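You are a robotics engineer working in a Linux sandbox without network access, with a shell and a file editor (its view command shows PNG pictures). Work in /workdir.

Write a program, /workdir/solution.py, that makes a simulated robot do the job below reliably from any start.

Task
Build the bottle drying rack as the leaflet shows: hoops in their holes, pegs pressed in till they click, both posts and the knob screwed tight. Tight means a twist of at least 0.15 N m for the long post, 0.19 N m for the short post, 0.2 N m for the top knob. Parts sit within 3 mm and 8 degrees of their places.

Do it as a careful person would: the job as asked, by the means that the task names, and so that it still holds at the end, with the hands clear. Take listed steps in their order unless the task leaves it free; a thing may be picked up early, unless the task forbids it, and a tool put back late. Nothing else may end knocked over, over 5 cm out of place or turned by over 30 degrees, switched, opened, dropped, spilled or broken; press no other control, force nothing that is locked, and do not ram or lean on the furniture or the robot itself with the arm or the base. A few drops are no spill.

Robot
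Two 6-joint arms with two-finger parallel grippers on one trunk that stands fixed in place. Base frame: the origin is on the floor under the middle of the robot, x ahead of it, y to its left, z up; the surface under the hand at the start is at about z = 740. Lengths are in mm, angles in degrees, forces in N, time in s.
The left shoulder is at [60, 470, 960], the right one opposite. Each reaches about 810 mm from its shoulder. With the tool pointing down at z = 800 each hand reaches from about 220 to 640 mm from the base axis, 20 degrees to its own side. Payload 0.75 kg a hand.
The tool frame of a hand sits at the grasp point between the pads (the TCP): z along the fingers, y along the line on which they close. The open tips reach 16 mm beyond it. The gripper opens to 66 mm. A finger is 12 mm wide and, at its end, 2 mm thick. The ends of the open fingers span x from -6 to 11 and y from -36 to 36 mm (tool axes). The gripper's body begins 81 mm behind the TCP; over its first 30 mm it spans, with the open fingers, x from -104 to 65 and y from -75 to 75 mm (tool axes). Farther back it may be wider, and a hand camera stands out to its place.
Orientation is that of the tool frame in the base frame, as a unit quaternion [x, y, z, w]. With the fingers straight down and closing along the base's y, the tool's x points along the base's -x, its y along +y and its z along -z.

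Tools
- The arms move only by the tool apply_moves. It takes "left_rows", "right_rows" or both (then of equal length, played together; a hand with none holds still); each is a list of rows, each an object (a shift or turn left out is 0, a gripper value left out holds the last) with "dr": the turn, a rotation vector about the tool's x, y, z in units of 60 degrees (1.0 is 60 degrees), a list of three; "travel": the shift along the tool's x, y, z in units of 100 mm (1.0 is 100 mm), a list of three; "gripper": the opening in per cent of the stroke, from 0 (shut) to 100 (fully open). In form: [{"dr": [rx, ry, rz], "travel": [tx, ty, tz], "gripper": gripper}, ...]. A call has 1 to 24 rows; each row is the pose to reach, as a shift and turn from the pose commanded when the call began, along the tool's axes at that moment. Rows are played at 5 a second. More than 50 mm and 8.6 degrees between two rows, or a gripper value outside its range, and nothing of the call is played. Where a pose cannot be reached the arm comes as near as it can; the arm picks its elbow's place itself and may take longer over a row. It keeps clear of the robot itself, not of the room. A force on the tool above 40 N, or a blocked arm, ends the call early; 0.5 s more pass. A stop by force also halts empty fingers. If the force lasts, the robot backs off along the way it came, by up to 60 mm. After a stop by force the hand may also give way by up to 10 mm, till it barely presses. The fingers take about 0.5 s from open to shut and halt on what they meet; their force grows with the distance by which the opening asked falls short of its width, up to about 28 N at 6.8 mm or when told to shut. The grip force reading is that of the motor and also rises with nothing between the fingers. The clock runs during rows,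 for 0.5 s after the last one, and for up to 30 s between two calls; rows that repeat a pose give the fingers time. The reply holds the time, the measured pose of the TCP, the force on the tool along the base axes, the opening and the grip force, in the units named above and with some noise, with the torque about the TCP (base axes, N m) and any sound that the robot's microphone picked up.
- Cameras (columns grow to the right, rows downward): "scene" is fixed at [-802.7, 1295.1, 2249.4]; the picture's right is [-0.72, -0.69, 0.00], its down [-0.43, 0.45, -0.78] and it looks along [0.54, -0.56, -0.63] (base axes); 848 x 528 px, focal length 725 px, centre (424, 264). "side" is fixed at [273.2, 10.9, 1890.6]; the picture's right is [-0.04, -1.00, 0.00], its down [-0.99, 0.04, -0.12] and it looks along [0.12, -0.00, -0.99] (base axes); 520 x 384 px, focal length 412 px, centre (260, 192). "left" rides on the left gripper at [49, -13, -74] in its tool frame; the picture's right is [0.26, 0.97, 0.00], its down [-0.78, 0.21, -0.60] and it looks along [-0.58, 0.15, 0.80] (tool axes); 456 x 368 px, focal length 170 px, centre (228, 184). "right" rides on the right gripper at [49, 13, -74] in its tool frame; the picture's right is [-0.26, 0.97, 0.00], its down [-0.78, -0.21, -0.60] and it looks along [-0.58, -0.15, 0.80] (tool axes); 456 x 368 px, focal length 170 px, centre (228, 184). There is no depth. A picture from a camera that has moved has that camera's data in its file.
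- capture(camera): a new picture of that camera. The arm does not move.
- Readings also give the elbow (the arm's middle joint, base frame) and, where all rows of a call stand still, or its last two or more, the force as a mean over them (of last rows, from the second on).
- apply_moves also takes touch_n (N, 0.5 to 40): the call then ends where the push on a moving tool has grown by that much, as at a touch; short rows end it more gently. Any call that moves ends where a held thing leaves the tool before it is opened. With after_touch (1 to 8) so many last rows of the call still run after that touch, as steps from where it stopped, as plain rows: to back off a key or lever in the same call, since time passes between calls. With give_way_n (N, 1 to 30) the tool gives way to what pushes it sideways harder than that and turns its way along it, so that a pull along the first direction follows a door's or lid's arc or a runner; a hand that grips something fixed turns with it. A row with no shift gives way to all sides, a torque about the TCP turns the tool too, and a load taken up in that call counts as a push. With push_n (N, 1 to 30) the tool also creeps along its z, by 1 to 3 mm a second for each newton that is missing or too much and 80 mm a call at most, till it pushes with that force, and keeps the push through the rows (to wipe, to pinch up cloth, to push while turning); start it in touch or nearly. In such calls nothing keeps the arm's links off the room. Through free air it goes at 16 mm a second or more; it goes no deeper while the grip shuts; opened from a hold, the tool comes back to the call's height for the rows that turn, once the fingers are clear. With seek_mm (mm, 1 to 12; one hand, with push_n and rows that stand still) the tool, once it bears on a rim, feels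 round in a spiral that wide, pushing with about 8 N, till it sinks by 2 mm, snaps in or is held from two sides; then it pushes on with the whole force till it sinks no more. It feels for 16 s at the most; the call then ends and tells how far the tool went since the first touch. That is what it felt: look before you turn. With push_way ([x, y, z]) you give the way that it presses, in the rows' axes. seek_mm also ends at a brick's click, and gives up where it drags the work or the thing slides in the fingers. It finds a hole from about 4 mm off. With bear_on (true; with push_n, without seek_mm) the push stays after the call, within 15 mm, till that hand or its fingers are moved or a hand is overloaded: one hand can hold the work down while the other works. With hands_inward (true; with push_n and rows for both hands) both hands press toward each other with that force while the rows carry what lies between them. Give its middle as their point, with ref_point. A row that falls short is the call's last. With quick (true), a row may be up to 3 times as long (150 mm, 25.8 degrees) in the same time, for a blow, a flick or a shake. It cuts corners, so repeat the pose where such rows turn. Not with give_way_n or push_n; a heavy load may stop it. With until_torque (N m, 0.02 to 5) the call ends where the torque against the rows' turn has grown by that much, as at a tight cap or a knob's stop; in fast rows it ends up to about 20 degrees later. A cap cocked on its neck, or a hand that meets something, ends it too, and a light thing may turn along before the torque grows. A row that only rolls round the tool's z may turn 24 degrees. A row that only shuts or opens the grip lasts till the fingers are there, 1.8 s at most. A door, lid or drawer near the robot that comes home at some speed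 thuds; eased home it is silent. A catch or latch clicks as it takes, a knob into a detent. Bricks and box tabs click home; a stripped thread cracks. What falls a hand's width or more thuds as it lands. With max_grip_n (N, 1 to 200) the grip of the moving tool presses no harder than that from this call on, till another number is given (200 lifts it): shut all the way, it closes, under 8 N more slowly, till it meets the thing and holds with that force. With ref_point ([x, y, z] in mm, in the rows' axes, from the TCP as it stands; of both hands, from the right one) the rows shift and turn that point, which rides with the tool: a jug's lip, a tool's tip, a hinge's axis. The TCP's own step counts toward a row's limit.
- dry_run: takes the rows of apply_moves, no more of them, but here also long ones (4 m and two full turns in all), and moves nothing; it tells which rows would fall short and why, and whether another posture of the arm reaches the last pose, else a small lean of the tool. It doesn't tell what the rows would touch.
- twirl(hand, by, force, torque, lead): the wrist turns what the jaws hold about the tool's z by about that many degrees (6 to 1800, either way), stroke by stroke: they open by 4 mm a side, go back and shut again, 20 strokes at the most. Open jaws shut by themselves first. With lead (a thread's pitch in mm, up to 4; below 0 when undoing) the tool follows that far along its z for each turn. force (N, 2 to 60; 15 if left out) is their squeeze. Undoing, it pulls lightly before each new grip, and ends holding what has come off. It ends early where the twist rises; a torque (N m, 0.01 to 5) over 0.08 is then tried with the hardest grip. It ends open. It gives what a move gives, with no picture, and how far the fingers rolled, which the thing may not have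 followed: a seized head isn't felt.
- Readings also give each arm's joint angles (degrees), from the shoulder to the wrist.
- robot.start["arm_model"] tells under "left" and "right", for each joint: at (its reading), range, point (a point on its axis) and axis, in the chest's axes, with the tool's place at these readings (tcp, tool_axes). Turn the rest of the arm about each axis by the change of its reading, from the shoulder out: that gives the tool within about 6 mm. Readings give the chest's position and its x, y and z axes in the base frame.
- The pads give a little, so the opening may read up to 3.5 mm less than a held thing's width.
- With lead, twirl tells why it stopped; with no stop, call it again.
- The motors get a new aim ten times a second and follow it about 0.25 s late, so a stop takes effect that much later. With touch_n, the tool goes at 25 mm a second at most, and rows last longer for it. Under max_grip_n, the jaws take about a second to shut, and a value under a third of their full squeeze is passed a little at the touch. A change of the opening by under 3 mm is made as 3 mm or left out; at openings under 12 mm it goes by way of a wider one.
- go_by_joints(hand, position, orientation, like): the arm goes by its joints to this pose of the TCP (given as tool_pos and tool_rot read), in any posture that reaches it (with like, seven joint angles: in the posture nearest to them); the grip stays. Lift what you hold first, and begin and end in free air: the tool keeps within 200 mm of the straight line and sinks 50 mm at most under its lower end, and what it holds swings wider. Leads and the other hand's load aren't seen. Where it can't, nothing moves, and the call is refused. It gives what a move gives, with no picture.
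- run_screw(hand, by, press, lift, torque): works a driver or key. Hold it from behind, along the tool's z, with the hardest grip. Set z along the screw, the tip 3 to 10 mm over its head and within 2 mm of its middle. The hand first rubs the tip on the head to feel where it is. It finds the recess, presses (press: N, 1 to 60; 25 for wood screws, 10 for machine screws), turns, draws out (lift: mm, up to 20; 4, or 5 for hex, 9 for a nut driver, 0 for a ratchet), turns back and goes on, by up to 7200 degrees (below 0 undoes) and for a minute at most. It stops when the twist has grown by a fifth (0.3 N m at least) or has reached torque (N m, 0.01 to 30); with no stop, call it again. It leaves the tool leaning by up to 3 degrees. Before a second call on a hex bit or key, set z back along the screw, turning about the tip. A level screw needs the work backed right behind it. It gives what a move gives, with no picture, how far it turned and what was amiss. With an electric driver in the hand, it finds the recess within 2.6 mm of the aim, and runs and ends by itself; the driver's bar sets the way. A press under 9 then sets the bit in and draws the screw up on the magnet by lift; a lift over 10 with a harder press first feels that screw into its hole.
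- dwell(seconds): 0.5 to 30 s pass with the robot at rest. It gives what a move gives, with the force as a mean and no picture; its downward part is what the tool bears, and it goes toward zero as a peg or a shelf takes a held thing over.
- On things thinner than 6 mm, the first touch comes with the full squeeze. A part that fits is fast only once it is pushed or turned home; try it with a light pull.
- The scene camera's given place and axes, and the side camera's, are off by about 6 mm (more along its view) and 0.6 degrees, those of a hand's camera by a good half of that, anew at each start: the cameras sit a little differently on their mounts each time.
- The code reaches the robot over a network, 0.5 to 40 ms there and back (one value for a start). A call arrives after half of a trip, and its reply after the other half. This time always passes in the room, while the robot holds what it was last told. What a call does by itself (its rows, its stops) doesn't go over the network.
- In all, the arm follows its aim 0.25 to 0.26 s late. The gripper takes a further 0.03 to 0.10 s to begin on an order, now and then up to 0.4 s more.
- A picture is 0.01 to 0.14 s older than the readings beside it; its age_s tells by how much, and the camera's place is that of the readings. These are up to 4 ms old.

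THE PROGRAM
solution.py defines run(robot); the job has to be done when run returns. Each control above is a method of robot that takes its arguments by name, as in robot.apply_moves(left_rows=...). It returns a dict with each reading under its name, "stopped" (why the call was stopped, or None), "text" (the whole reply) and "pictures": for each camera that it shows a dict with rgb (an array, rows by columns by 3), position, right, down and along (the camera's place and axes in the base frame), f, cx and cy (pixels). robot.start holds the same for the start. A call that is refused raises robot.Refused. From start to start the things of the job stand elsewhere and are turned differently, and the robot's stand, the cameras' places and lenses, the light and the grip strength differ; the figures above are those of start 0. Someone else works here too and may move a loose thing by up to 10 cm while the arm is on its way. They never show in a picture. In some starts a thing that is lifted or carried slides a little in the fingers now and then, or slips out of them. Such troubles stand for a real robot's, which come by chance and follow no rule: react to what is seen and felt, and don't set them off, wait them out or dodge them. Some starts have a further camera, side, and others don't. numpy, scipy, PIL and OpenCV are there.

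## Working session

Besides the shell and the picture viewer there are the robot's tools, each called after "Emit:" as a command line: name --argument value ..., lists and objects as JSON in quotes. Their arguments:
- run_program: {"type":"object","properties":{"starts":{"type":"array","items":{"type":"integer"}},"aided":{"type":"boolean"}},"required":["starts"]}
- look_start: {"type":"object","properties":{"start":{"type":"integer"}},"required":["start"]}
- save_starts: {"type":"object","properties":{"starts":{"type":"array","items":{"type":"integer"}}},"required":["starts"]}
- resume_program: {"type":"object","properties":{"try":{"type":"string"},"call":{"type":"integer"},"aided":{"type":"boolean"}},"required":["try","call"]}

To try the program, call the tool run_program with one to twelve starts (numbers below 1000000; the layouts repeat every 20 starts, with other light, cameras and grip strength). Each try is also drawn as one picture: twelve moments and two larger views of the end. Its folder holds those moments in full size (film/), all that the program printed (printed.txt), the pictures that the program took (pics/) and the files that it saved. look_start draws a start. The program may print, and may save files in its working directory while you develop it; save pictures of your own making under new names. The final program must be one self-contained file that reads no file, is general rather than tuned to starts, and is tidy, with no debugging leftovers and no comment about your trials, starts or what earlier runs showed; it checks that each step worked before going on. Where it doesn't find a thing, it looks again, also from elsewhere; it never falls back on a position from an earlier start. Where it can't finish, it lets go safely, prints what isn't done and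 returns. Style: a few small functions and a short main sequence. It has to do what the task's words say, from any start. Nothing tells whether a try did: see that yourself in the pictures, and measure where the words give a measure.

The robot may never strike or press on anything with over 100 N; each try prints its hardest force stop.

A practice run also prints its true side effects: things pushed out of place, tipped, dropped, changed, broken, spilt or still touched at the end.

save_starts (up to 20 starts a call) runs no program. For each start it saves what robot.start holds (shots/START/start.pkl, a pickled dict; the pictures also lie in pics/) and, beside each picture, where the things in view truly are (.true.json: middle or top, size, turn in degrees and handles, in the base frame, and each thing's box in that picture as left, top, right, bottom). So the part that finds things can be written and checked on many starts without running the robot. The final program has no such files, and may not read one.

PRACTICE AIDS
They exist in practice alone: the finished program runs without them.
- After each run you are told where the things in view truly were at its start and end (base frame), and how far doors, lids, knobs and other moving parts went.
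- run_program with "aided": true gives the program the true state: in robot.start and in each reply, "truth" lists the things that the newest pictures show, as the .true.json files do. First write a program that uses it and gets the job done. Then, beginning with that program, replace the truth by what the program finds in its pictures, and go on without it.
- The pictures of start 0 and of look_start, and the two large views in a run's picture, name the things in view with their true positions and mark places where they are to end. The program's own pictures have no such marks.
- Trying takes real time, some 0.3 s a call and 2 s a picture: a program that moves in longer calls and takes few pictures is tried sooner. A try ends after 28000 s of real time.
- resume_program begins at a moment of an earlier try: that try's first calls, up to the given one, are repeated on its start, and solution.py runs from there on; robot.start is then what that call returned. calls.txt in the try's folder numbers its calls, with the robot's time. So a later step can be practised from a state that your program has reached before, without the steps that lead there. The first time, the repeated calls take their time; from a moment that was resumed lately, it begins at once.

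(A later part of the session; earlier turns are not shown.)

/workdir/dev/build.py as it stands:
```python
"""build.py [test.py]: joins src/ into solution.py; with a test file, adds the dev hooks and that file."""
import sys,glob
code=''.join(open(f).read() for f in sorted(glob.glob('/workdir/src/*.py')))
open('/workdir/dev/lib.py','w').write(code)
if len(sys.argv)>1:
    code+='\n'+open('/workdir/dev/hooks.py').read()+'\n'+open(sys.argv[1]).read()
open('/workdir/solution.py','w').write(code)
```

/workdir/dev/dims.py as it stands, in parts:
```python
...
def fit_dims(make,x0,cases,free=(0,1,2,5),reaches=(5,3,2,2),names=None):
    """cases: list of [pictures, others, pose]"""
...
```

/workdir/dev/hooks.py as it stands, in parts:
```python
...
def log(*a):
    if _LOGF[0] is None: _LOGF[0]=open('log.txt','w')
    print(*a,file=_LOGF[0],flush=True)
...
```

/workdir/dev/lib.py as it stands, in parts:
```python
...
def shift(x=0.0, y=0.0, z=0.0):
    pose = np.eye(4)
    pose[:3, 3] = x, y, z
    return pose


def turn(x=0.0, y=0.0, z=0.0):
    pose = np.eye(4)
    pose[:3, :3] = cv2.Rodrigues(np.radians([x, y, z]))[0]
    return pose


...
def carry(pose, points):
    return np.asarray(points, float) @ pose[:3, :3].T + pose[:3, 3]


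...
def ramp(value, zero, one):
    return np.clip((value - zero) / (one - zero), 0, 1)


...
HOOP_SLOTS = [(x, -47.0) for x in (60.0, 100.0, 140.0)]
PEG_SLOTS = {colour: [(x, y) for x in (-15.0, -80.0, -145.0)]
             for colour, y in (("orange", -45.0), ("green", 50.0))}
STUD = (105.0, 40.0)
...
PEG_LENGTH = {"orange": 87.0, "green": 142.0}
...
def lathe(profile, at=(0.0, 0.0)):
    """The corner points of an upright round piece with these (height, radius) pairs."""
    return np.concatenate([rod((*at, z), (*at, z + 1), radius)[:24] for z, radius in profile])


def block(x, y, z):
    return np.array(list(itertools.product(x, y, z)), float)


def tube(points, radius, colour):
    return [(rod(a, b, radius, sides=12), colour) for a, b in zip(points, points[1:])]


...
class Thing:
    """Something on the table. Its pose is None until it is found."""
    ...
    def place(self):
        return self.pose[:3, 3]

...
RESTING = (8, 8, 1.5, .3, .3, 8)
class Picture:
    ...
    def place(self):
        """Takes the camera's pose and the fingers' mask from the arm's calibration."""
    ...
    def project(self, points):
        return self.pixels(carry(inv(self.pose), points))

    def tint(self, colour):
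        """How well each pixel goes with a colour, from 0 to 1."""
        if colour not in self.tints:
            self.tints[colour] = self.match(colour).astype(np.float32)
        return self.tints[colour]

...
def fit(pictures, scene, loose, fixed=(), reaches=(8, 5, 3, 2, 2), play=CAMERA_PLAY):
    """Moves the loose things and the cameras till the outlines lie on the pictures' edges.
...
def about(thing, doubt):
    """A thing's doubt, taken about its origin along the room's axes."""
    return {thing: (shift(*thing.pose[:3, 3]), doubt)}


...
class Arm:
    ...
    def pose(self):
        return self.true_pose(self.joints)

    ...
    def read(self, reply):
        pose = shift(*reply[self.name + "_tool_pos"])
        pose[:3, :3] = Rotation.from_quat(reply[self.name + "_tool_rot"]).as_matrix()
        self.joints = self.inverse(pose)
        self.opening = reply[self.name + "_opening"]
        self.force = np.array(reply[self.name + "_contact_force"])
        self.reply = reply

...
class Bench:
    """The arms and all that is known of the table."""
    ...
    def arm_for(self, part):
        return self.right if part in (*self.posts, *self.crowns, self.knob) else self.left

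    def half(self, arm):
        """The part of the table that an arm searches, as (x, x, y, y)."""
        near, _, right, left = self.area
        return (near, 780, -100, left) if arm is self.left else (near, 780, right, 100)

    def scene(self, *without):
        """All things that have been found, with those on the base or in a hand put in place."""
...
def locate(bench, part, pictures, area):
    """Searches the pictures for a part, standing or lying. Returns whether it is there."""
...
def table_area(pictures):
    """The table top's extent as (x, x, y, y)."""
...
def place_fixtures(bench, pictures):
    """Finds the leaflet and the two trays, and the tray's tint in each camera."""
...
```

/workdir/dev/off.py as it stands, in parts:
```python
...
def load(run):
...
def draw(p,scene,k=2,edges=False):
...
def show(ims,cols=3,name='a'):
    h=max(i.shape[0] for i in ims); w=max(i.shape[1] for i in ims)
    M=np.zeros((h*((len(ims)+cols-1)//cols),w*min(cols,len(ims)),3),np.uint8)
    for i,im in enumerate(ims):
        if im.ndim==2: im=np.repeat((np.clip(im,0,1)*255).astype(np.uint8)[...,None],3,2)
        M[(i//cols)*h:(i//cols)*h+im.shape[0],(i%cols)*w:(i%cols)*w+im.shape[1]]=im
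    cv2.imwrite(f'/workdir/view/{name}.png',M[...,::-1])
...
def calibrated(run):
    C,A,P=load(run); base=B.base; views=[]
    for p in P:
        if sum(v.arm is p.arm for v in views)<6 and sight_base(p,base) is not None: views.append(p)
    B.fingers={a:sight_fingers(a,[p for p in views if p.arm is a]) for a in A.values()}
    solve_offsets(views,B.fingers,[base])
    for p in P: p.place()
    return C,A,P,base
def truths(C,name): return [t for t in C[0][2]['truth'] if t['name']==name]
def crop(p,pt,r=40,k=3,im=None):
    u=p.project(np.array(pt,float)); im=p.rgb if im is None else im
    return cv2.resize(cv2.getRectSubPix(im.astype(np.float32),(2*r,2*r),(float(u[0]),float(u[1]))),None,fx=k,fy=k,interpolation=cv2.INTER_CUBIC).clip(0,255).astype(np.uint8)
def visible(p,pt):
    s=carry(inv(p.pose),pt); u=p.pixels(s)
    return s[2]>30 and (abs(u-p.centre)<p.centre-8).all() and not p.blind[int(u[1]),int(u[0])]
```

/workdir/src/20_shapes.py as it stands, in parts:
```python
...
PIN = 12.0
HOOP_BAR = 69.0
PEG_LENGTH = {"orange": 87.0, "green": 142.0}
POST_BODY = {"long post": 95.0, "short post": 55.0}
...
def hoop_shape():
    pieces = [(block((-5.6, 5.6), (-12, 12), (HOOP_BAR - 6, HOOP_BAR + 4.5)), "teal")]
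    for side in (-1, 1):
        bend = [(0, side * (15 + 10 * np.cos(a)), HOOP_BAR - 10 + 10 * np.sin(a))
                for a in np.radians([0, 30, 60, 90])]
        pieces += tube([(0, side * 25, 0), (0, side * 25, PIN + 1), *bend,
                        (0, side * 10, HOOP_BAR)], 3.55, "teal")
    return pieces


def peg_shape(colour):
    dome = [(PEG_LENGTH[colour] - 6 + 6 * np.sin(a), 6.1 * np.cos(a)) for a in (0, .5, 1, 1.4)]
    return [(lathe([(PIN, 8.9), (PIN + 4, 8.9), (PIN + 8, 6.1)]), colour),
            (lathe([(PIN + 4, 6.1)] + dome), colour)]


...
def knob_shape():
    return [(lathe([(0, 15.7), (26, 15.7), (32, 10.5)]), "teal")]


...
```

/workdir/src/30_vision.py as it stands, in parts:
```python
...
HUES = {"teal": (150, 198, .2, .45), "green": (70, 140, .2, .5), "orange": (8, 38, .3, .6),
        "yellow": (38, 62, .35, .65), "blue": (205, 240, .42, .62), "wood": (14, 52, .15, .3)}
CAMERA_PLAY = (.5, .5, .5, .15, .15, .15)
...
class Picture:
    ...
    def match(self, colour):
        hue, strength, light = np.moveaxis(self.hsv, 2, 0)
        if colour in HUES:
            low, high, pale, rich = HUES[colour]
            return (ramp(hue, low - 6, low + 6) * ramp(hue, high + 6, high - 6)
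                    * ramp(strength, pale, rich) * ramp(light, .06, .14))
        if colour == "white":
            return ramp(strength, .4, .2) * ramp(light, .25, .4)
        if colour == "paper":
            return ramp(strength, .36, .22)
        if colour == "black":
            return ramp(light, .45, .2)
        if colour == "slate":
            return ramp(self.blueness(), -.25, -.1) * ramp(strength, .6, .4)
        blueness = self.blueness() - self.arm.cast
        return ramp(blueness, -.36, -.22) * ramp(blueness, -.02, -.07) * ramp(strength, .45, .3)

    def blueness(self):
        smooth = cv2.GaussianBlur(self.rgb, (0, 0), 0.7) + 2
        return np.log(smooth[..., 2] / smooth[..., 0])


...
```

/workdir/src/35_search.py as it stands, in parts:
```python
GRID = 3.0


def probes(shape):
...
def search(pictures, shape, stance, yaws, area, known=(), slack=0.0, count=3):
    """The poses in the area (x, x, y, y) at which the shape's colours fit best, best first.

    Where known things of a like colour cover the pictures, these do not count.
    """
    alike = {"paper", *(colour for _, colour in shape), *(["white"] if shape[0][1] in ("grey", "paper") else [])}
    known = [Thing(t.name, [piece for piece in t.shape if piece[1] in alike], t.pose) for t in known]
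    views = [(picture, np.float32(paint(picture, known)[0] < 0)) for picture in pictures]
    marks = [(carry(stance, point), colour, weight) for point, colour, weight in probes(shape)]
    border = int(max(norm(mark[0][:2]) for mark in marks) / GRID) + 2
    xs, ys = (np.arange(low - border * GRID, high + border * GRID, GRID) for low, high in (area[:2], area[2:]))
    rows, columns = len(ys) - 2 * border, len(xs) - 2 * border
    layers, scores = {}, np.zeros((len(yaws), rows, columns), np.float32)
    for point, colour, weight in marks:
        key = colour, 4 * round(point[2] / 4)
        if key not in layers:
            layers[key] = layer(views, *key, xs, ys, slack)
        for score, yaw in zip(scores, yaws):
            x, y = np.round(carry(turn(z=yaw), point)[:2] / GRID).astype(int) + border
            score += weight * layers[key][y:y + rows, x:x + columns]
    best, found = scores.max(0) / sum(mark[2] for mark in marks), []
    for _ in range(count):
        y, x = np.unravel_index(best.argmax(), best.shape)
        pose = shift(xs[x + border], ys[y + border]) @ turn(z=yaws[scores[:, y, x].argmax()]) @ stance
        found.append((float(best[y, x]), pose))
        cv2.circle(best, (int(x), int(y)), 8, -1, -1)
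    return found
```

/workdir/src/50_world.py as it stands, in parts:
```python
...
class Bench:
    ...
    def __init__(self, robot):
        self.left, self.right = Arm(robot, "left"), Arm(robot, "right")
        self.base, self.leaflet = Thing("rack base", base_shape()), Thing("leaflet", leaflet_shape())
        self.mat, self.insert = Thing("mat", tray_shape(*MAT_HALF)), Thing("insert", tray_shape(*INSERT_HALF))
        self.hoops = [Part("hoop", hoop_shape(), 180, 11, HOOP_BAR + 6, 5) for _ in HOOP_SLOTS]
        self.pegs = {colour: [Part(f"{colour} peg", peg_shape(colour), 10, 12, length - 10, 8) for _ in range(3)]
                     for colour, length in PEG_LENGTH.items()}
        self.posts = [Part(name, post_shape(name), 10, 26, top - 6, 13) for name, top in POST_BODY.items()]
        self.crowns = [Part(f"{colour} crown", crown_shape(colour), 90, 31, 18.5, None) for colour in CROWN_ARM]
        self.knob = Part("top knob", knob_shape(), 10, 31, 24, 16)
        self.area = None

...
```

```bash
cd /workdir
cat dev/dims.py; cd dev; cat > ds.py <<'E'
from off import *
import os
def runname(s): return f'007_start{s}/' if s in (0,2,3,4,5,6,7,8) else f'013_start{s}/'
def get(s):
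    """calibrated bench + pictures (calibration cached)"""
    f=f'/workdir/dev/cache/cal{s}.pkl'; os.makedirs('/workdir/dev/cache',exist_ok=True)
    run=f'/workdir/runs/{runname(s)}log.pkl'
    if not os.path.exists(f):
        C,A,P,base=calibrated(run); B=lib.B
        B.area=table_area(P); place_fixtures(B,P)
        pickle.dump(([(a.offsets,a.mount,a.cast) for a in A.values()],[t.pose for t in (B.base,B.leaflet,B.mat,B.insert)],B.area),open(f,'wb'))
    C,A,P=load(run); B=lib.B; cal,poses,B.area=pickle.load(open(f,'rb'))
    for a,c in zip(A.values(),cal): a.offsets,a.mount,a.cast=c
    for t,p in zip((B.base,B.leaflet,B.mat,B.insert),poses): t.pose=p
    for p in P: p.place()
    return B,C,P
TN={'hoop':'lid hoop','orange peg':'short orange peg','green peg':'long green peg'}
def gauge(B,C):
    tb=truths(C,'rack base')[0]; return shift(*tb['centre'][:2],740)@turn(z=tb['yaw'])@inv(B.base.pose)
def perr(B,C,part):
    if part.pose is None: return 999
    c=carry(gauge(B,C)@part.pose,(0,0,39.5 if part.name=='short post' else 0)); return min(norm(c[:2]-t['centre'][:2]) for t in truths(C,TN.get(part.name,part.name)))
if __name__=='__main__':
  for s in map(int,sys.argv[1:]):
    B,C,P=get(s); out=''
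    for part in B.parts:
        arm=B.arm_for(part); locate(B,part,[p for p in P if p.arm is arm],B.half(arm)); d=perr(B,C,part)
        out+=' %.2f%s'%(part.quality,'(d%.0f)'%d if d>3 else '')
    pickle.dump([p.pose for p in B.parts],open(f'/workdir/dev/cache/parts{s}.pkl','wb'))
    print(s,out,flush=True)
E
(OMP_NUM_THREADS=1 python3 ds.py 0 1 2 3 4 5 6 7 8 9 > /tmp/a.txt &  OMP_NUM_THREADS=1 python3 ds.py 10 11 12 13 14 15 16 17 18 19 > /tmp/b.txt; wait); cat /tmp/a.txt /tmp/b.txt
```

```text
from off import *
def fit_dims(make,x0,cases,free=(0,1,2,5),reaches=(5,3,2,2),names=None):
    """cases: list of [pictures, others, pose]"""
    x=np.array(x0,float); nf=len(free)
    for reach in reaches:
        obs=[]
        for ci,(pics,others,pose) in enumerate(cases):
            parts=[Thing(str(i),[pc],pose) for i,pc in enumerate(make(x))]
            for p in pics:
                for (t,c),(pts,pl,nr) in outline(p,others+parts,set(parts)).items():
                    m,cl=find_edges(p,c,pl,nr,reach)
                    if cl.any(): obs.append((ci,p,int(t.name),((pl+m[:,None]*nr)*nr).sum(1)[cl],nr[cl]))
        def poses(v):
            out=[]
            for ci,c in enumerate(cases):
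                d=np.zeros(6); d[list(free)]=v[len(x)+nf*ci:len(x)+nf*(ci+1)]; out.append(shift(*d[:3])@c[2]@turn(*d[3:]))
            return out
        def res(v):
            sh=make(v[:len(x)]); ps=poses(v); r=[(v[:len(x)]-x0)*.05,v[len(x):]*.05]
            for ci,p,i,un,nr in obs: r.append((nr@p.project(carry(ps[ci],sh[i][0])).T).max(1)-un)
            return np.concatenate(r)
        o=least_squares(res,np.r_[x,np.zeros(nf*len(cases))],loss='cauchy',f_scale=reach/4,max_nfev=12)
        x=o.x[:len(x)]
        for c,p in zip(cases,poses(o.x)): c[2]=p
    print(dict(zip(names.split(),np.round(x,1).tolist())),'med',round(float(np.median(abs(o.fun))),2),len(o.fun),'z',np.array([c[2][2,3]-740 for c in cases]))
    return x
0  0.82 0.81 0.76 0.92 0.91 0.92 0.94 0.90 0.95 0.76 0.72 0.91 0.71 0.77
1  0.70(d3) 0.71 0.59(d3) 0.92 0.92(d3) 0.91(d3) 0.93(d3) 0.89 0.89 0.72 0.39(d999) 0.92 0.79 0.80
2  0.79(d4) 0.78 0.70 0.92 0.87 0.80(d4) 0.94 0.92 0.92(d4) 0.89 0.77(d4) 0.97(d4) 0.82 0.82
3  0.83 0.78 0.74 0.93 0.89 0.85 0.96 0.93 0.93 0.78 0.80 0.96 0.70 0.78
4  0.65 0.68 0.63 0.85 0.74 0.76 0.92 0.90 0.88 0.84 0.77 0.87 0.80 0.74
5  0.75 0.71 0.68 0.88 0.90 0.88 0.95 0.93 0.92 0.77 0.60 0.84 0.78 0.81(d3)
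6  0.74 0.73 0.71 0.94 0.91 0.89 0.94 0.92 0.89 0.77 0.67 0.94 0.73 0.78
7  0.81(d5) 0.74(d6) 0.69(d3) 0.93(d4) 0.87(d4) 0.87(d5) 0.93(d3) 0.91(d4) 0.88(d5) 0.80 0.80(d3) 0.92(d5) 0.77 0.84
8  0.80(d3) 0.77 0.73 0.95 0.94 0.87 0.98 0.95 0.94 0.84 0.77 0.74 0.63 0.77
9  0.82(d4) 0.79(d5) 0.76(d4) 0.95(d4) 0.90(d3) 0.74(d5) 0.96(d5) 0.95(d6) 0.93(d5) 0.82(d4) 0.70(d4) 0.94(d4) 0.77 0.84(d3)
10  0.79 0.74 0.72 0.89 0.80 0.87 0.90 0.85 0.93 0.81 0.69 0.98 0.84 0.68
11  0.75 0.76 0.74 0.86 0.83 0.90 0.94 0.93 0.93 0.73 0.68 0.96 0.58 0.76
12  0.76(d4) 0.73(d3) 0.71(d4) 0.86 0.85(d4) 0.78(d3) 0.95 0.94 0.92 0.82 0.54 0.89 0.62 0.79
13  0.75(d4) 0.72 0.72 0.95 0.92 0.85(d3) 0.96 0.95 0.92(d3) 0.80 0.72 0.97 0.66 0.80(d4)
14  0.74 0.77 0.69 0.97 0.89 0.94 0.97 0.93 0.93 0.72 0.70 0.96 0.73 0.78
15  0.69 0.67 0.65 0.88 0.86 0.84 0.95 0.93 0.88 0.78 0.60 0.95 0.71 0.75
16  0.82 0.81 0.79 0.91 0.92 0.89 0.97 0.96 0.95 0.81 0.77 0.90 0.68 0.70
17  0.81(d4) 0.73(d4) 0.72(d4) 0.96(d4) 0.94 0.86 0.96 0.92 0.92 0.81 0.73 0.94(d3) 0.81 0.80
18  0.72(d3) 0.69 0.62(d4) 0.89 0.83(d3) 0.79(d3) 0.93 0.91 0.87 0.76 0.76 0.96 0.78 0.71
19  0.72 0.71 0.71 0.94 0.91 0.84 0.94 0.94 0.92 0.71 0.63(d3) 0.82 0.71 0.57(d3)
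```

```bash
cd /workdir/dev && cat > o12.py <<'E'
from ds import *
ims=[]
for s,name in ((1,'blue crown'),(12,'long post'),(19,'short post')):
    B,C,P=get(s)
    for p,q in zip(B.parts,pickle.load(open(f'cache/parts{s}.pkl','rb'))): p.pose=q
    part=[p for p in B.parts if p.name==name][0]; t=truths(C,name)[0]
    c=carry(inv(gauge(B,C)),t['centre'])
    if part.pose is None: part.pose=shift(c[0],c[1],745)@turn(z=t['yaw'])
    V=sorted([p for p in P if p.arm is B.right and visible(p,c)],key=lambda p:norm(p.pose[:3,3]-c))[:3]
    T=[copy.copy(p) for p in V]; print(fit(T,B.scene(),about(part,RESTING)),[round(norm(p.pose[:3,3]-c)) for p in V])
    for p in T[:3]:
        d=draw(p,[part],4); u=(p.project(c)*4).astype(int); ims.append(cv2.getRectSubPix(d,(200,200),(int(u[0]),int(u[1]))))
    ims.append(crop(T[0],c,25,4)); ims.append(crop(T[0],c,25,4,T[0].tint(part.shape[0][1])*255)/255)
show(ims,5)
E
python3 o12.py
```

```text
{blue crown: (0.5181347150259067, 193)} [321, 342, 421]
{long post: (0.7154923227734538, 180)} [258, 269, 302]
{short post: (0.6752786971587997, 125)} [301, 307, 343]
```

View /workdir/view/a.png

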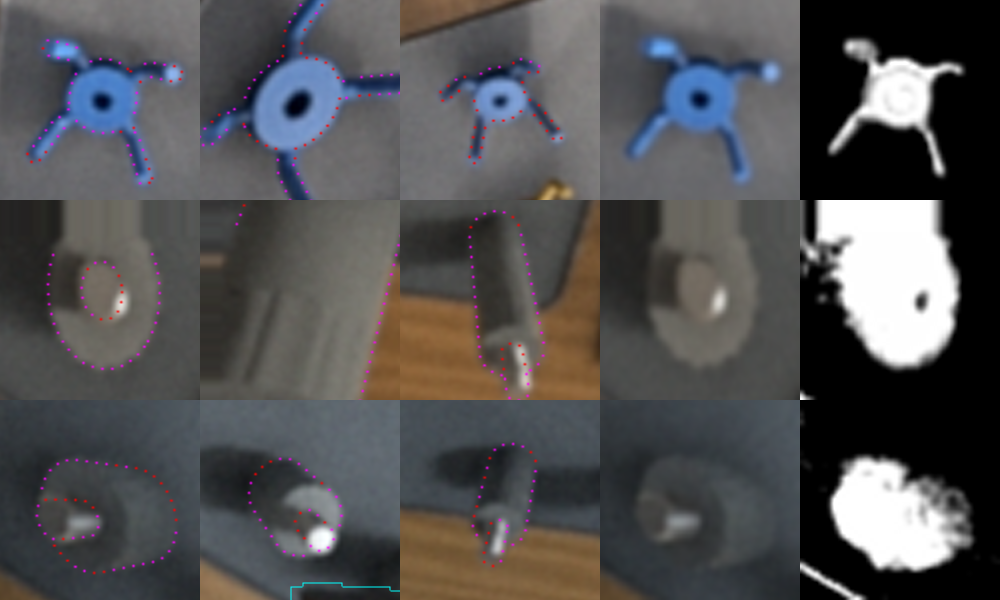

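```bash
cd /workdir/dev && cat > o11.py <<'E'
from off import *
C,A,P=load('012'); D={p.n:p for p in P}
ims=[cv2.resize(D[n].rgb[y:y+150,x:x+200].astype(np.uint8),None,fx=2.2,fy=2.2,interpolation=cv2.INTER_CUBIC) for n,x,y in ((161,150,90),(163,150,70),(177,130,80))]
C,A,P=load('011')
print([p.n for p in P[-20:]]); 
ims+=[cv2.resize(p.rgb[y:y+150,x:x+200].astype(np.uint8),None,fx=2.2,fy=2.2,interpolation=cv2.INTER_CUBIC) for p,x,y in ((P[-13],130,120),(P[-11],130,110),(P[-1],130,110))]
show(ims,3)
E
python3 o11.py
```

```text
[81, 85, 87, 89, 99, 101, 103, 107, 109, 111, 122, 124, 126, 128, 130, 132, 134, 136, 138, 141]
```

View /workdir/view/a.png

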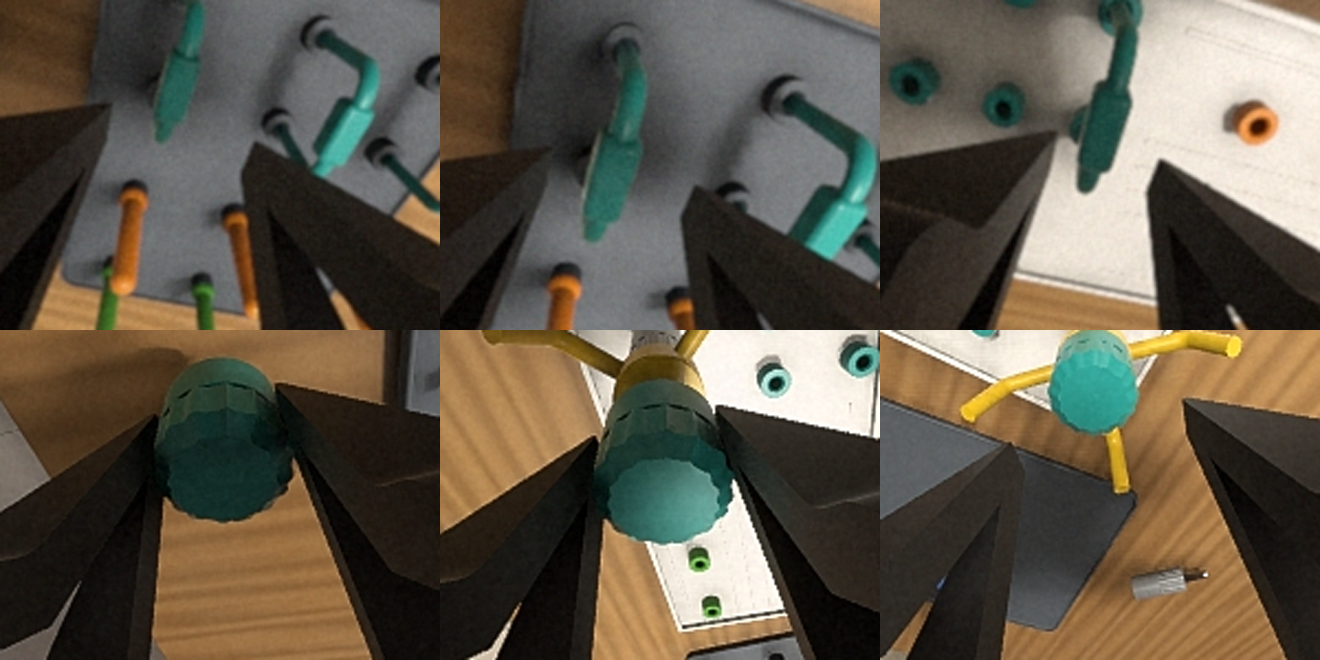

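```bash
cd /workdir/dev && cat > o13.py <<'E'
from dims import *
def hoop(x):
    r,bar,R,hx,hy,lo,hi,leg=x
    pieces=[(np.r_[block((-hx,hx),(-hy+1,hy-1),(bar-lo+1,bar+hi-1)),block((1-hx,hx-1),(-hy,hy),(bar-lo,bar+hi))],'teal')]
    for side in (-1,1):
        bend=[(0,side*(leg-R+R*np.cos(a)),bar-R+R*np.sin(a)) for a in np.radians([0,30,60,90])]
        pieces+=tube([(0,side*leg,13),*bend,(0,side*10,bar)],r,'teal')
    return pieces
def knob(x): return [(lathe([(0,x[0]),(x[1],x[2]),(x[3],x[4]),(32,x[5])]),'teal')]
def peg(col):
    def f(x):
        L=PEG_LENGTH[col]; dome=[(L-x[0]+x[0]*np.sin(a),x[1]*np.cos(a)) for a in (0,.5,1,1.4)]
        return [(lathe([(12,x[2]),(12+x[3],x[2])]),col),(lathe([(12+x[3],x[4])]+dome),col)]
    return f
def prep(run):
    C,A,P,base=calibrated(run); B=lib.B; S=P[:21]; B.area=table_area(S); place_fixtures(B,S)
    for part in B.parts: locate(B,part,[p for p in S if p.arm is B.arm_for(part)],B.half(B.arm_for(part)))
    return B,{p.n:p for p in P},S
def near(S,part,d=380): return [p for p in S if visible(p,part.place+(0,0,40)) and norm(p.pose[:3,3]-part.place)<d]
B,D,S=prep('012')
fit_dims(hoop,[3.55,69,10,6,12,6,6,25],[[near(S,h)+[D[161],D[163]],B.scene(h),h.pose] for h in B.hoops],names='r bar R hx hy lo hi leg')
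o=B.pegs['orange']; g=B.pegs['green']
fit_dims(peg('orange'),[6,6,9,3,6],[[[D[161],D[163],D[179],D[181]]+near(S,h),B.scene(h,B.hoops[0]),h.pose] for h in o],free=(0,1,2),names='dome rtop rc hc rlow')
fit_dims(peg('green'),[6,6,9,3,6],[[[D[179],D[181],D[216],D[218]]+near(S,h),B.scene(h,B.hoops[0]),h.pose] for h in g],free=(0,1,2),names='dome rtop rc hc rlow')
B,D,S=prep('011'); k=B.knob
fit_dims(knob,[16,20,16,28,14,11],[[[D[103],D[107-2]] if 105 in D else [D[101],D[103]]+near(S,k),B.scene(k),k.pose]],free=(0,1),names='r0 z1 r1 z2 r2 rtop')
print(sorted(D))
E
python3 o13.py
```

```text
{'r': 3.2, 'bar': 72.4, 'R': 11.5, 'hx': 5.3, 'hy': 12.0, 'lo': 8.3, 'hi': 4.4, 'leg': 25.1} med 0.26 606 z [1.  2.7 2.8]
{'dome': 3.8, 'rtop': 5.9, 'rc': 9.0, 'hc': 2.1, 'rlow': 6.2} med 0.22 571 z [7.4 6.5 5.7]
{'dome': 5.8, 'rtop': 5.8, 'rc': 8.9, 'hc': -1.7, 'rlow': 6.2} med 0.23 1206 z [7.2 6.7 7.5]
{'r0': 12.6, 'z1': 24.9, 'r1': 16.2, 'z2': 27.5, 'r2': 14.8, 'rtop': 11.0} med 0.53 174 z [0.8]
[4, 6, 8, 10, 12, 14, 16, 18, 20, 22, 24, 26, 29, 31, 33, 35, 37, 39, 42, 44, 46, 49, 51, 55, 57, 59, 66, 68, 70, 72, 74, 77, 79, 81, 85, 87, 89, 99, 101, 103, 107, 109, 111, 122, 124, 126, 128, 130, 132, 134, 136, 138, 141]
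```

```bash
cd /workdir/dev && sed -i '/^B,D,S=prep(.012.)/,$d' o13.py && cat >> o13.py <<'E'
B,D,S=prep('011'); k=B.knob
k.pose[2,3]=740
def knob(x): return [(lathe([(0,x[0]),(x[1],x[2]),(x[3],x[4]),(x[6],x[5])]),'teal')]
case=[[D[101],D[103]]+near(S,k,450),B.scene(k),k.pose]
x=fit_dims(knob,[16,20,16,28,14,11,32],[case],free=(0,1),names='r0 z1 r1 z2 r2 rtop top')
t=Thing('k',knob(x),case[2]); ims=[]
for p in case[0][:5]:
    c=t.place+(0,0,16); d=draw(p,[t],5); u=(p.project(c)*5).astype(int); ims.append(cv2.getRectSubPix(d,(260,260),(int(u[0]),int(u[1]))))
show(ims,5)
E
python3 o13.py
```

```text
{'r0': 12.5, 'z1': 26.0, 'r1': 16.2, 'z2': 28.0, 'r2': 14.0, 'rtop': 11.0, 'top': 32.0} med 0.51 175 z [0.]
```

View /workdir/view/a.png

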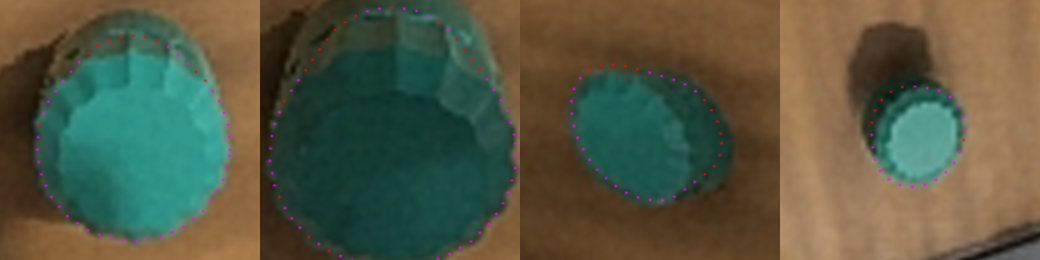

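```bash
cd /workdir && python3 - <<'E'
p='src/20_shapes.py'; s=open(p).read()
s=s.replace('''    pieces = [(block((-5.6, 5.6), (-12, 12), (HOOP_BAR - 6, HOOP_BAR + 4.5)), "teal")]
    for side in (-1, 1):
        bend = [(0, side * (15 + 10 * np.cos(a)), HOOP_BAR - 10 + 10 * np.sin(a))
                for a in np.radians([0, 30, 60, 90])]
        pieces += tube([(0, side * 25, 0), (0, side * 25, PIN + 1), *bend,
                        (0, side * 10, HOOP_BAR)], 3.55, "teal")''','''    grip = np.r_[block((-5.5, 5.5), (-11, 11), (62, 73)), block((-4.5, 4.5), (-12, 12), (61, 74))]
    pieces = [(grip, "teal")]
    for side in (-1, 1):
        bend = [(0, side * (13.5 + 11.5 * np.cos(a)), 57.5 + 11.5 * np.sin(a))
                for a in np.radians([0, 30, 60, 90])]
        pieces += tube([(0, side * 25, 0), (0, side * 25, PIN + 1), *bend, (0, side * 10, 69)], 3.3, "teal")''')
s=s.replace('HOOP_BAR = 69.0\n','')
s=s.replace('''    dome = [(PEG_LENGTH[colour] - 6 + 6 * np.sin(a), 6.1 * np.cos(a)) for a in (0, .5, 1, 1.4)]
    return [(lathe([(PIN, 8.9), (PIN + 4, 8.9), (PIN + 8, 6.1)]), colour),
            (lathe([(PIN + 4, 6.1)] + dome), colour)]''','''    dome = [(PEG_LENGTH[colour] - 6 + 6 * np.sin(a), 5.9 * np.cos(a)) for a in (0, .5, 1, 1.4)]
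    return [(lathe([(PIN + 3, 6.15)] + dome), colour), (lathe([(PIN, 8.95), (PIN + 3, 8.95)]), colour),
            (lathe([(0, 2.6), (1.5, 3.9), (PIN, 3.9)]), colour)]''')
s=s.replace('''[(lathe([(0, 15.7), (26, 15.7), (32, 10.5)]), "teal")]''','''[(lathe([(0, 16), (26, 16), (32, 11)]), "glossy teal")]''')
open(p,'w').write(s)
p='src/30_vision.py'; s=open(p).read()
s=s.replace('''"blue": (205, 240, .42, .62), "wood": (14, 52, .15, .3)}''','''"blue": (205, 240, .2, .35), "wood": (14, 52, .15, .3),
        "olive": (55, 160, .12, .25)}''')
s=s.replace('''            low, high, pale, rich = HUES[colour]
            return (ramp(hue, low - 6, low + 6) * ramp(hue, high + 6, high - 6)
                    * ramp(strength, pale, rich) * ramp(light, .06, .14))
''','''            low, high, pale, rich = HUES[colour]
            return (ramp(hue, low - 6, low + 6) * ramp(hue, high + 6, high - 6)
                    * ramp(strength, pale, rich) * ramp(light, .06, .14)
                    * (ramp(self.blueness() - self.arm.cast, .2, .5) if colour == "blue" else 1))
        if colour == "glossy teal":  # its wall mirrors the table
            return np.maximum(self.tint("teal"), self.tint("olive") * ramp(strength, .6, .45))
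''')
open(p,'w').write(s)
p='src/35_search.py'; s=open(p).read()
s=s.replace('''    alike = {"paper", *(colour for _, colour in shape), *(["white"] if shape[0][1] in ("grey", "paper") else [])}''','''    alike = {"paper", *(colour for _, colour in shape), *ALIKE.get(shape[0][1], ())}''')
s=s.replace('GRID = 3.0\n','GRID = 3.0\nALIKE = {"grey": ["white"], "paper": ["white"], "glossy teal": ["teal", "green"]}\n')
open(p,'w').write(s)
p='src/50_world.py'; s=open(p).read()
s=s.replace('HOOP_BAR + 6, 5)','75, 5)')
open(p,'w').write(s)
E
python3 dev/build.py; cd dev; sed -i 's/if d>3 else/if d>6 else/' ds.py
(OMP_NUM_THREADS=1 python3 ds.py 0 1 2 3 4 5 6 7 8 9 > /tmp/a.txt &  OMP_NUM_THREADS=1 python3 ds.py 10 11 12 13 14 15 16 17 18 19 > /tmp/b.txt; wait); cat /tmp/a.txt /tmp/b.txt | sed 's/ 0\./ /g'
```

```text
0  82 82 75 88 87 93 91 88 94 76 84 93 71 77
1  72 73 61 89 88 87 93 90 88 72 82 98 79 80
2  82 79 65 89 85 79 94 92 88 89 88 98 82 82
3  85 75 72 90 87 84 92 92 88 78 83 97 70 78
4  70 72 63 85 72 76 88 87 85 84 85 96 80 74
5  76 75 72 87 89 87 95 90 89 77 82 98 78 81
6  74 74 73 88 88 87 92 91 90 77 81 97 73 78
7  78 74 72 88 87 86 94 92 89 80 86 96 77 84
8  78 77 77 92 90 84 95 94 91 84 89 97 63 77
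9  83 80 76 90 87 75 96 94 93(d6) 82 82 93 77 82
10  82 78 74 88 80 87 88 85 91 81 81 97 84 68
11  76 74 77 83 80 91 92 90 90 73 82 98 58 76
12  79 74 72 81 80 76 93 92 90 82 82 97 62 79
13  75 73 72 88 88 80 94 92 92 80 82 94 66 80
14  74 76 69 92 89 91 93 92 92 72 85 96 73 78
15  71 71 64 82 82 81 91 90 88 78 82 95 71 75
16  83 79 78 88 88 84 96 95 92 81 86 98 68 70
17  80 74 73 96 89 87 96 93 92 81 86 96 81 80
18  74 71 64 89 81 76 91 90 86 76 91 98 78 71
19  75 72 72 90 88 86 93 89 89 71 76 85 71 57
```

```bash
cd /workdir/dev && cat > p0.py <<'E'
from ds import *
def bench(s):
    f=f'/workdir/dev/cache/start{s}.pkl'
    if not os.path.exists(f):
        C=pickle.load(open(f'/workdir/runs/{runname(s)}log.pkl','rb')); st={k:v for k,v in C[-1][2].items() if k!='pictures'}; pickle.dump({**{k:v for k,v in C[0][2].items() if k!='pictures'},**st},open(f,'wb'))
    class R: start=pickle.load(open(f,'rb'))
    B=Bench(R); cal,poses,B.area=pickle.load(open(f'/workdir/dev/cache/cal{s}.pkl','rb'))
    for a,c in zip((B.left,B.right),cal): a.offsets,a.mount,a.cast=c
    for t,p in zip((B.base,B.leaflet,B.mat,B.insert),poses): t.pose=p
    for p,q in zip(B.parts,pickle.load(open(f'/workdir/dev/cache/parts{s}.pkl','rb'))): p.pose=q
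    return B
if __name__=='__main__':
  for s in range(20):
    B=bench(s); pts=np.concatenate([carry(t.pose,t.skin) for t in (B.mat,B.insert,B.leaflet)]); pts=pts[pts[:,2]<770][::3]; ob=pts[:,0]+1j*pts[:,1]; ob=ob[abs(ob.imag)<420]
    X,Y,W=np.meshgrid(np.arange(280,600,10),np.arange(-140,200,10),np.arange(-270,-30,6)); c=(X+1j*Y).ravel(); u=np.exp(1j*np.radians(W.ravel()))
    SL,SR=60+470j,60-470j
    pg=np.max([abs(c+u*complex(*p)-SL)-(660 if k=='orange' else 650) for k in PEG_SLOTS for p in PEG_SLOTS[k]],0)
    hp=np.max([np.minimum(abs(c+u*(complex(*p)+85j)-SL),abs(c+u*(complex(*p)-85j)-SL))-575 for p in HOOP_SLOTS],0)
    sd=abs(c+u*complex(*STUD)-SR)-530
    edge=np.min([(c+u*complex(a*180,b*90)).real for a in(-1,1) for b in(-1,1)],0)-B.area[0]
    out=''
    for name,cost in (('all',np.max([pg,hp,sd*2],0)),('h+p',np.maximum(pg,hp)),('p+t',np.maximum(pg,sd*2))):
        for i in np.argsort(cost+1e3*(edge<5)):
            l=(ob-c[i])/u[i]
            if np.maximum(abs(l.real)-180,abs(l.imag)-90).min()>10: break
        out+=' | %s %4.0f (%d,%d,%d) sd%4.0f'%(name,cost[i],c[i].real,c[i].imag,np.angle(u[i],1),sd[i])
    print('%2d'%s,xyw(B.base.pose)[[0,1,3]].round(),out)
E
python3 p0.py
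```

```text
 0 [440.   8. -84.]  | all  -25 (430,20,-119) sd -13 | h+p  -41 (410,60,-108) sd  19 | p+t  -68 (360,-10,-90) sd -38
 1 [ 565.   69. -100.]  | all   25 (380,40,-90) sd  12 | h+p  -63 (450,90,-114) sd  60 | p+t   24 (380,40,-90) sd  12
 2 [423. -92. -85.]  | all   -6 (380,-40,-126) sd -97 | h+p   -6 (380,-40,-126) sd -97 | p+t  -99 (290,-20,-90) sd -92
 3 [494. -55.  92.]  | all   20 (430,-40,-119) sd -55 | h+p   20 (430,-40,-119) sd -55 | p+t  -57 (360,-30,-84) sd -42
 4 [383.  37. -93.]  | all  -71 (370,40,-119) sd -35 | h+p  -93 (370,60,-119) sd -19 | p+t -124 (290,10,-90) sd -68
 5 [ 463.  -14. -178.]  | all   33 (410,-60,-119) sd -83 | h+p   33 (410,-60,-119) sd -83 | p+t  -55 (340,-40,-90) sd -74
 6 [458. -37. -64.]  | all   -9 (420,-10,-119) sd -41 | h+p   -9 (420,-10,-119) sd -41 | p+t  -88 (340,0,-90) sd -45
 7 [498. -72. -88.]  | all   13 (430,-30,-119) sd -48 | h+p   13 (430,-30,-119) sd -48 | p+t  -65 (360,-20,-84) sd -35
 8 [ 506. -136.  -90.]  | all  105 (460,-120,-119) sd -79 | h+p  105 (460,-120,-119) sd -79 | p+t   17 (380,-100,-90) sd -83
 9 [432. -84. -93.]  | all   26 (420,-50,-119) sd -69 | h+p   26 (420,-50,-119) sd -69 | p+t  -63 (340,-30,-90) sd -67
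10 [435. -32. -93.]  | all  -45 (370,10,-119) sd -59 | h+p  -45 (370,10,-119) sd -59 | p+t -119 (300,10,-90) sd -62
11 [408.  88. -88.]  | all  -48 (340,60,-108) sd -24 | h+p -110 (370,80,-119) sd  -3 | p+t  -87 (290,40,-90) sd -43
12 [455. -37. -85.]  | all  -45 (370,0,-126) sd -72 | h+p  -45 (370,0,-126) sd -72 | p+t -131 (280,20,-90) sd -65
13 [389. -36. -79.]  | all  -28 (370,-20,-126) sd -88 | h+p  -28 (370,-20,-126) sd -88 | p+t -121 (280,0,-90) sd -82
14 [511.  13. -95.]  | all    3 (450,10,-114) sd   2 | h+p  -36 (450,50,-114) sd  30 | p+t  -34 (390,-10,-90) sd -17
15 [418.  18. -71.]  | all  -32 (420,20,-119) sd -19 | h+p  -39 (420,30,-119) sd -12 | p+t  -88 (340,0,-90) sd -45
16 [500. -46. -94.]  | all   16 (440,10,-108) sd   3 | h+p   16 (440,10,-108) sd   3 | p+t  -42 (390,-20,-90) sd -24
17 [456. -77. -82.]  | all   10 (380,-60,-126) sd-111 | h+p   10 (380,-60,-126) sd-111 | p+t  -81 (290,-40,-90) sd-107
18 [439.  30. -87.]  | all  -69 (380,40,-126) sd -34 | h+p  -70 (380,40,-126) sd -34 | p+t -119 (300,10,-90) sd -62
19 [464. -32. -71.]  | all  -17 (420,0,-119) sd -34 | h+p  -17 (420,0,-119) sd -34 | p+t  -88 (340,0,-90) sd -45
```

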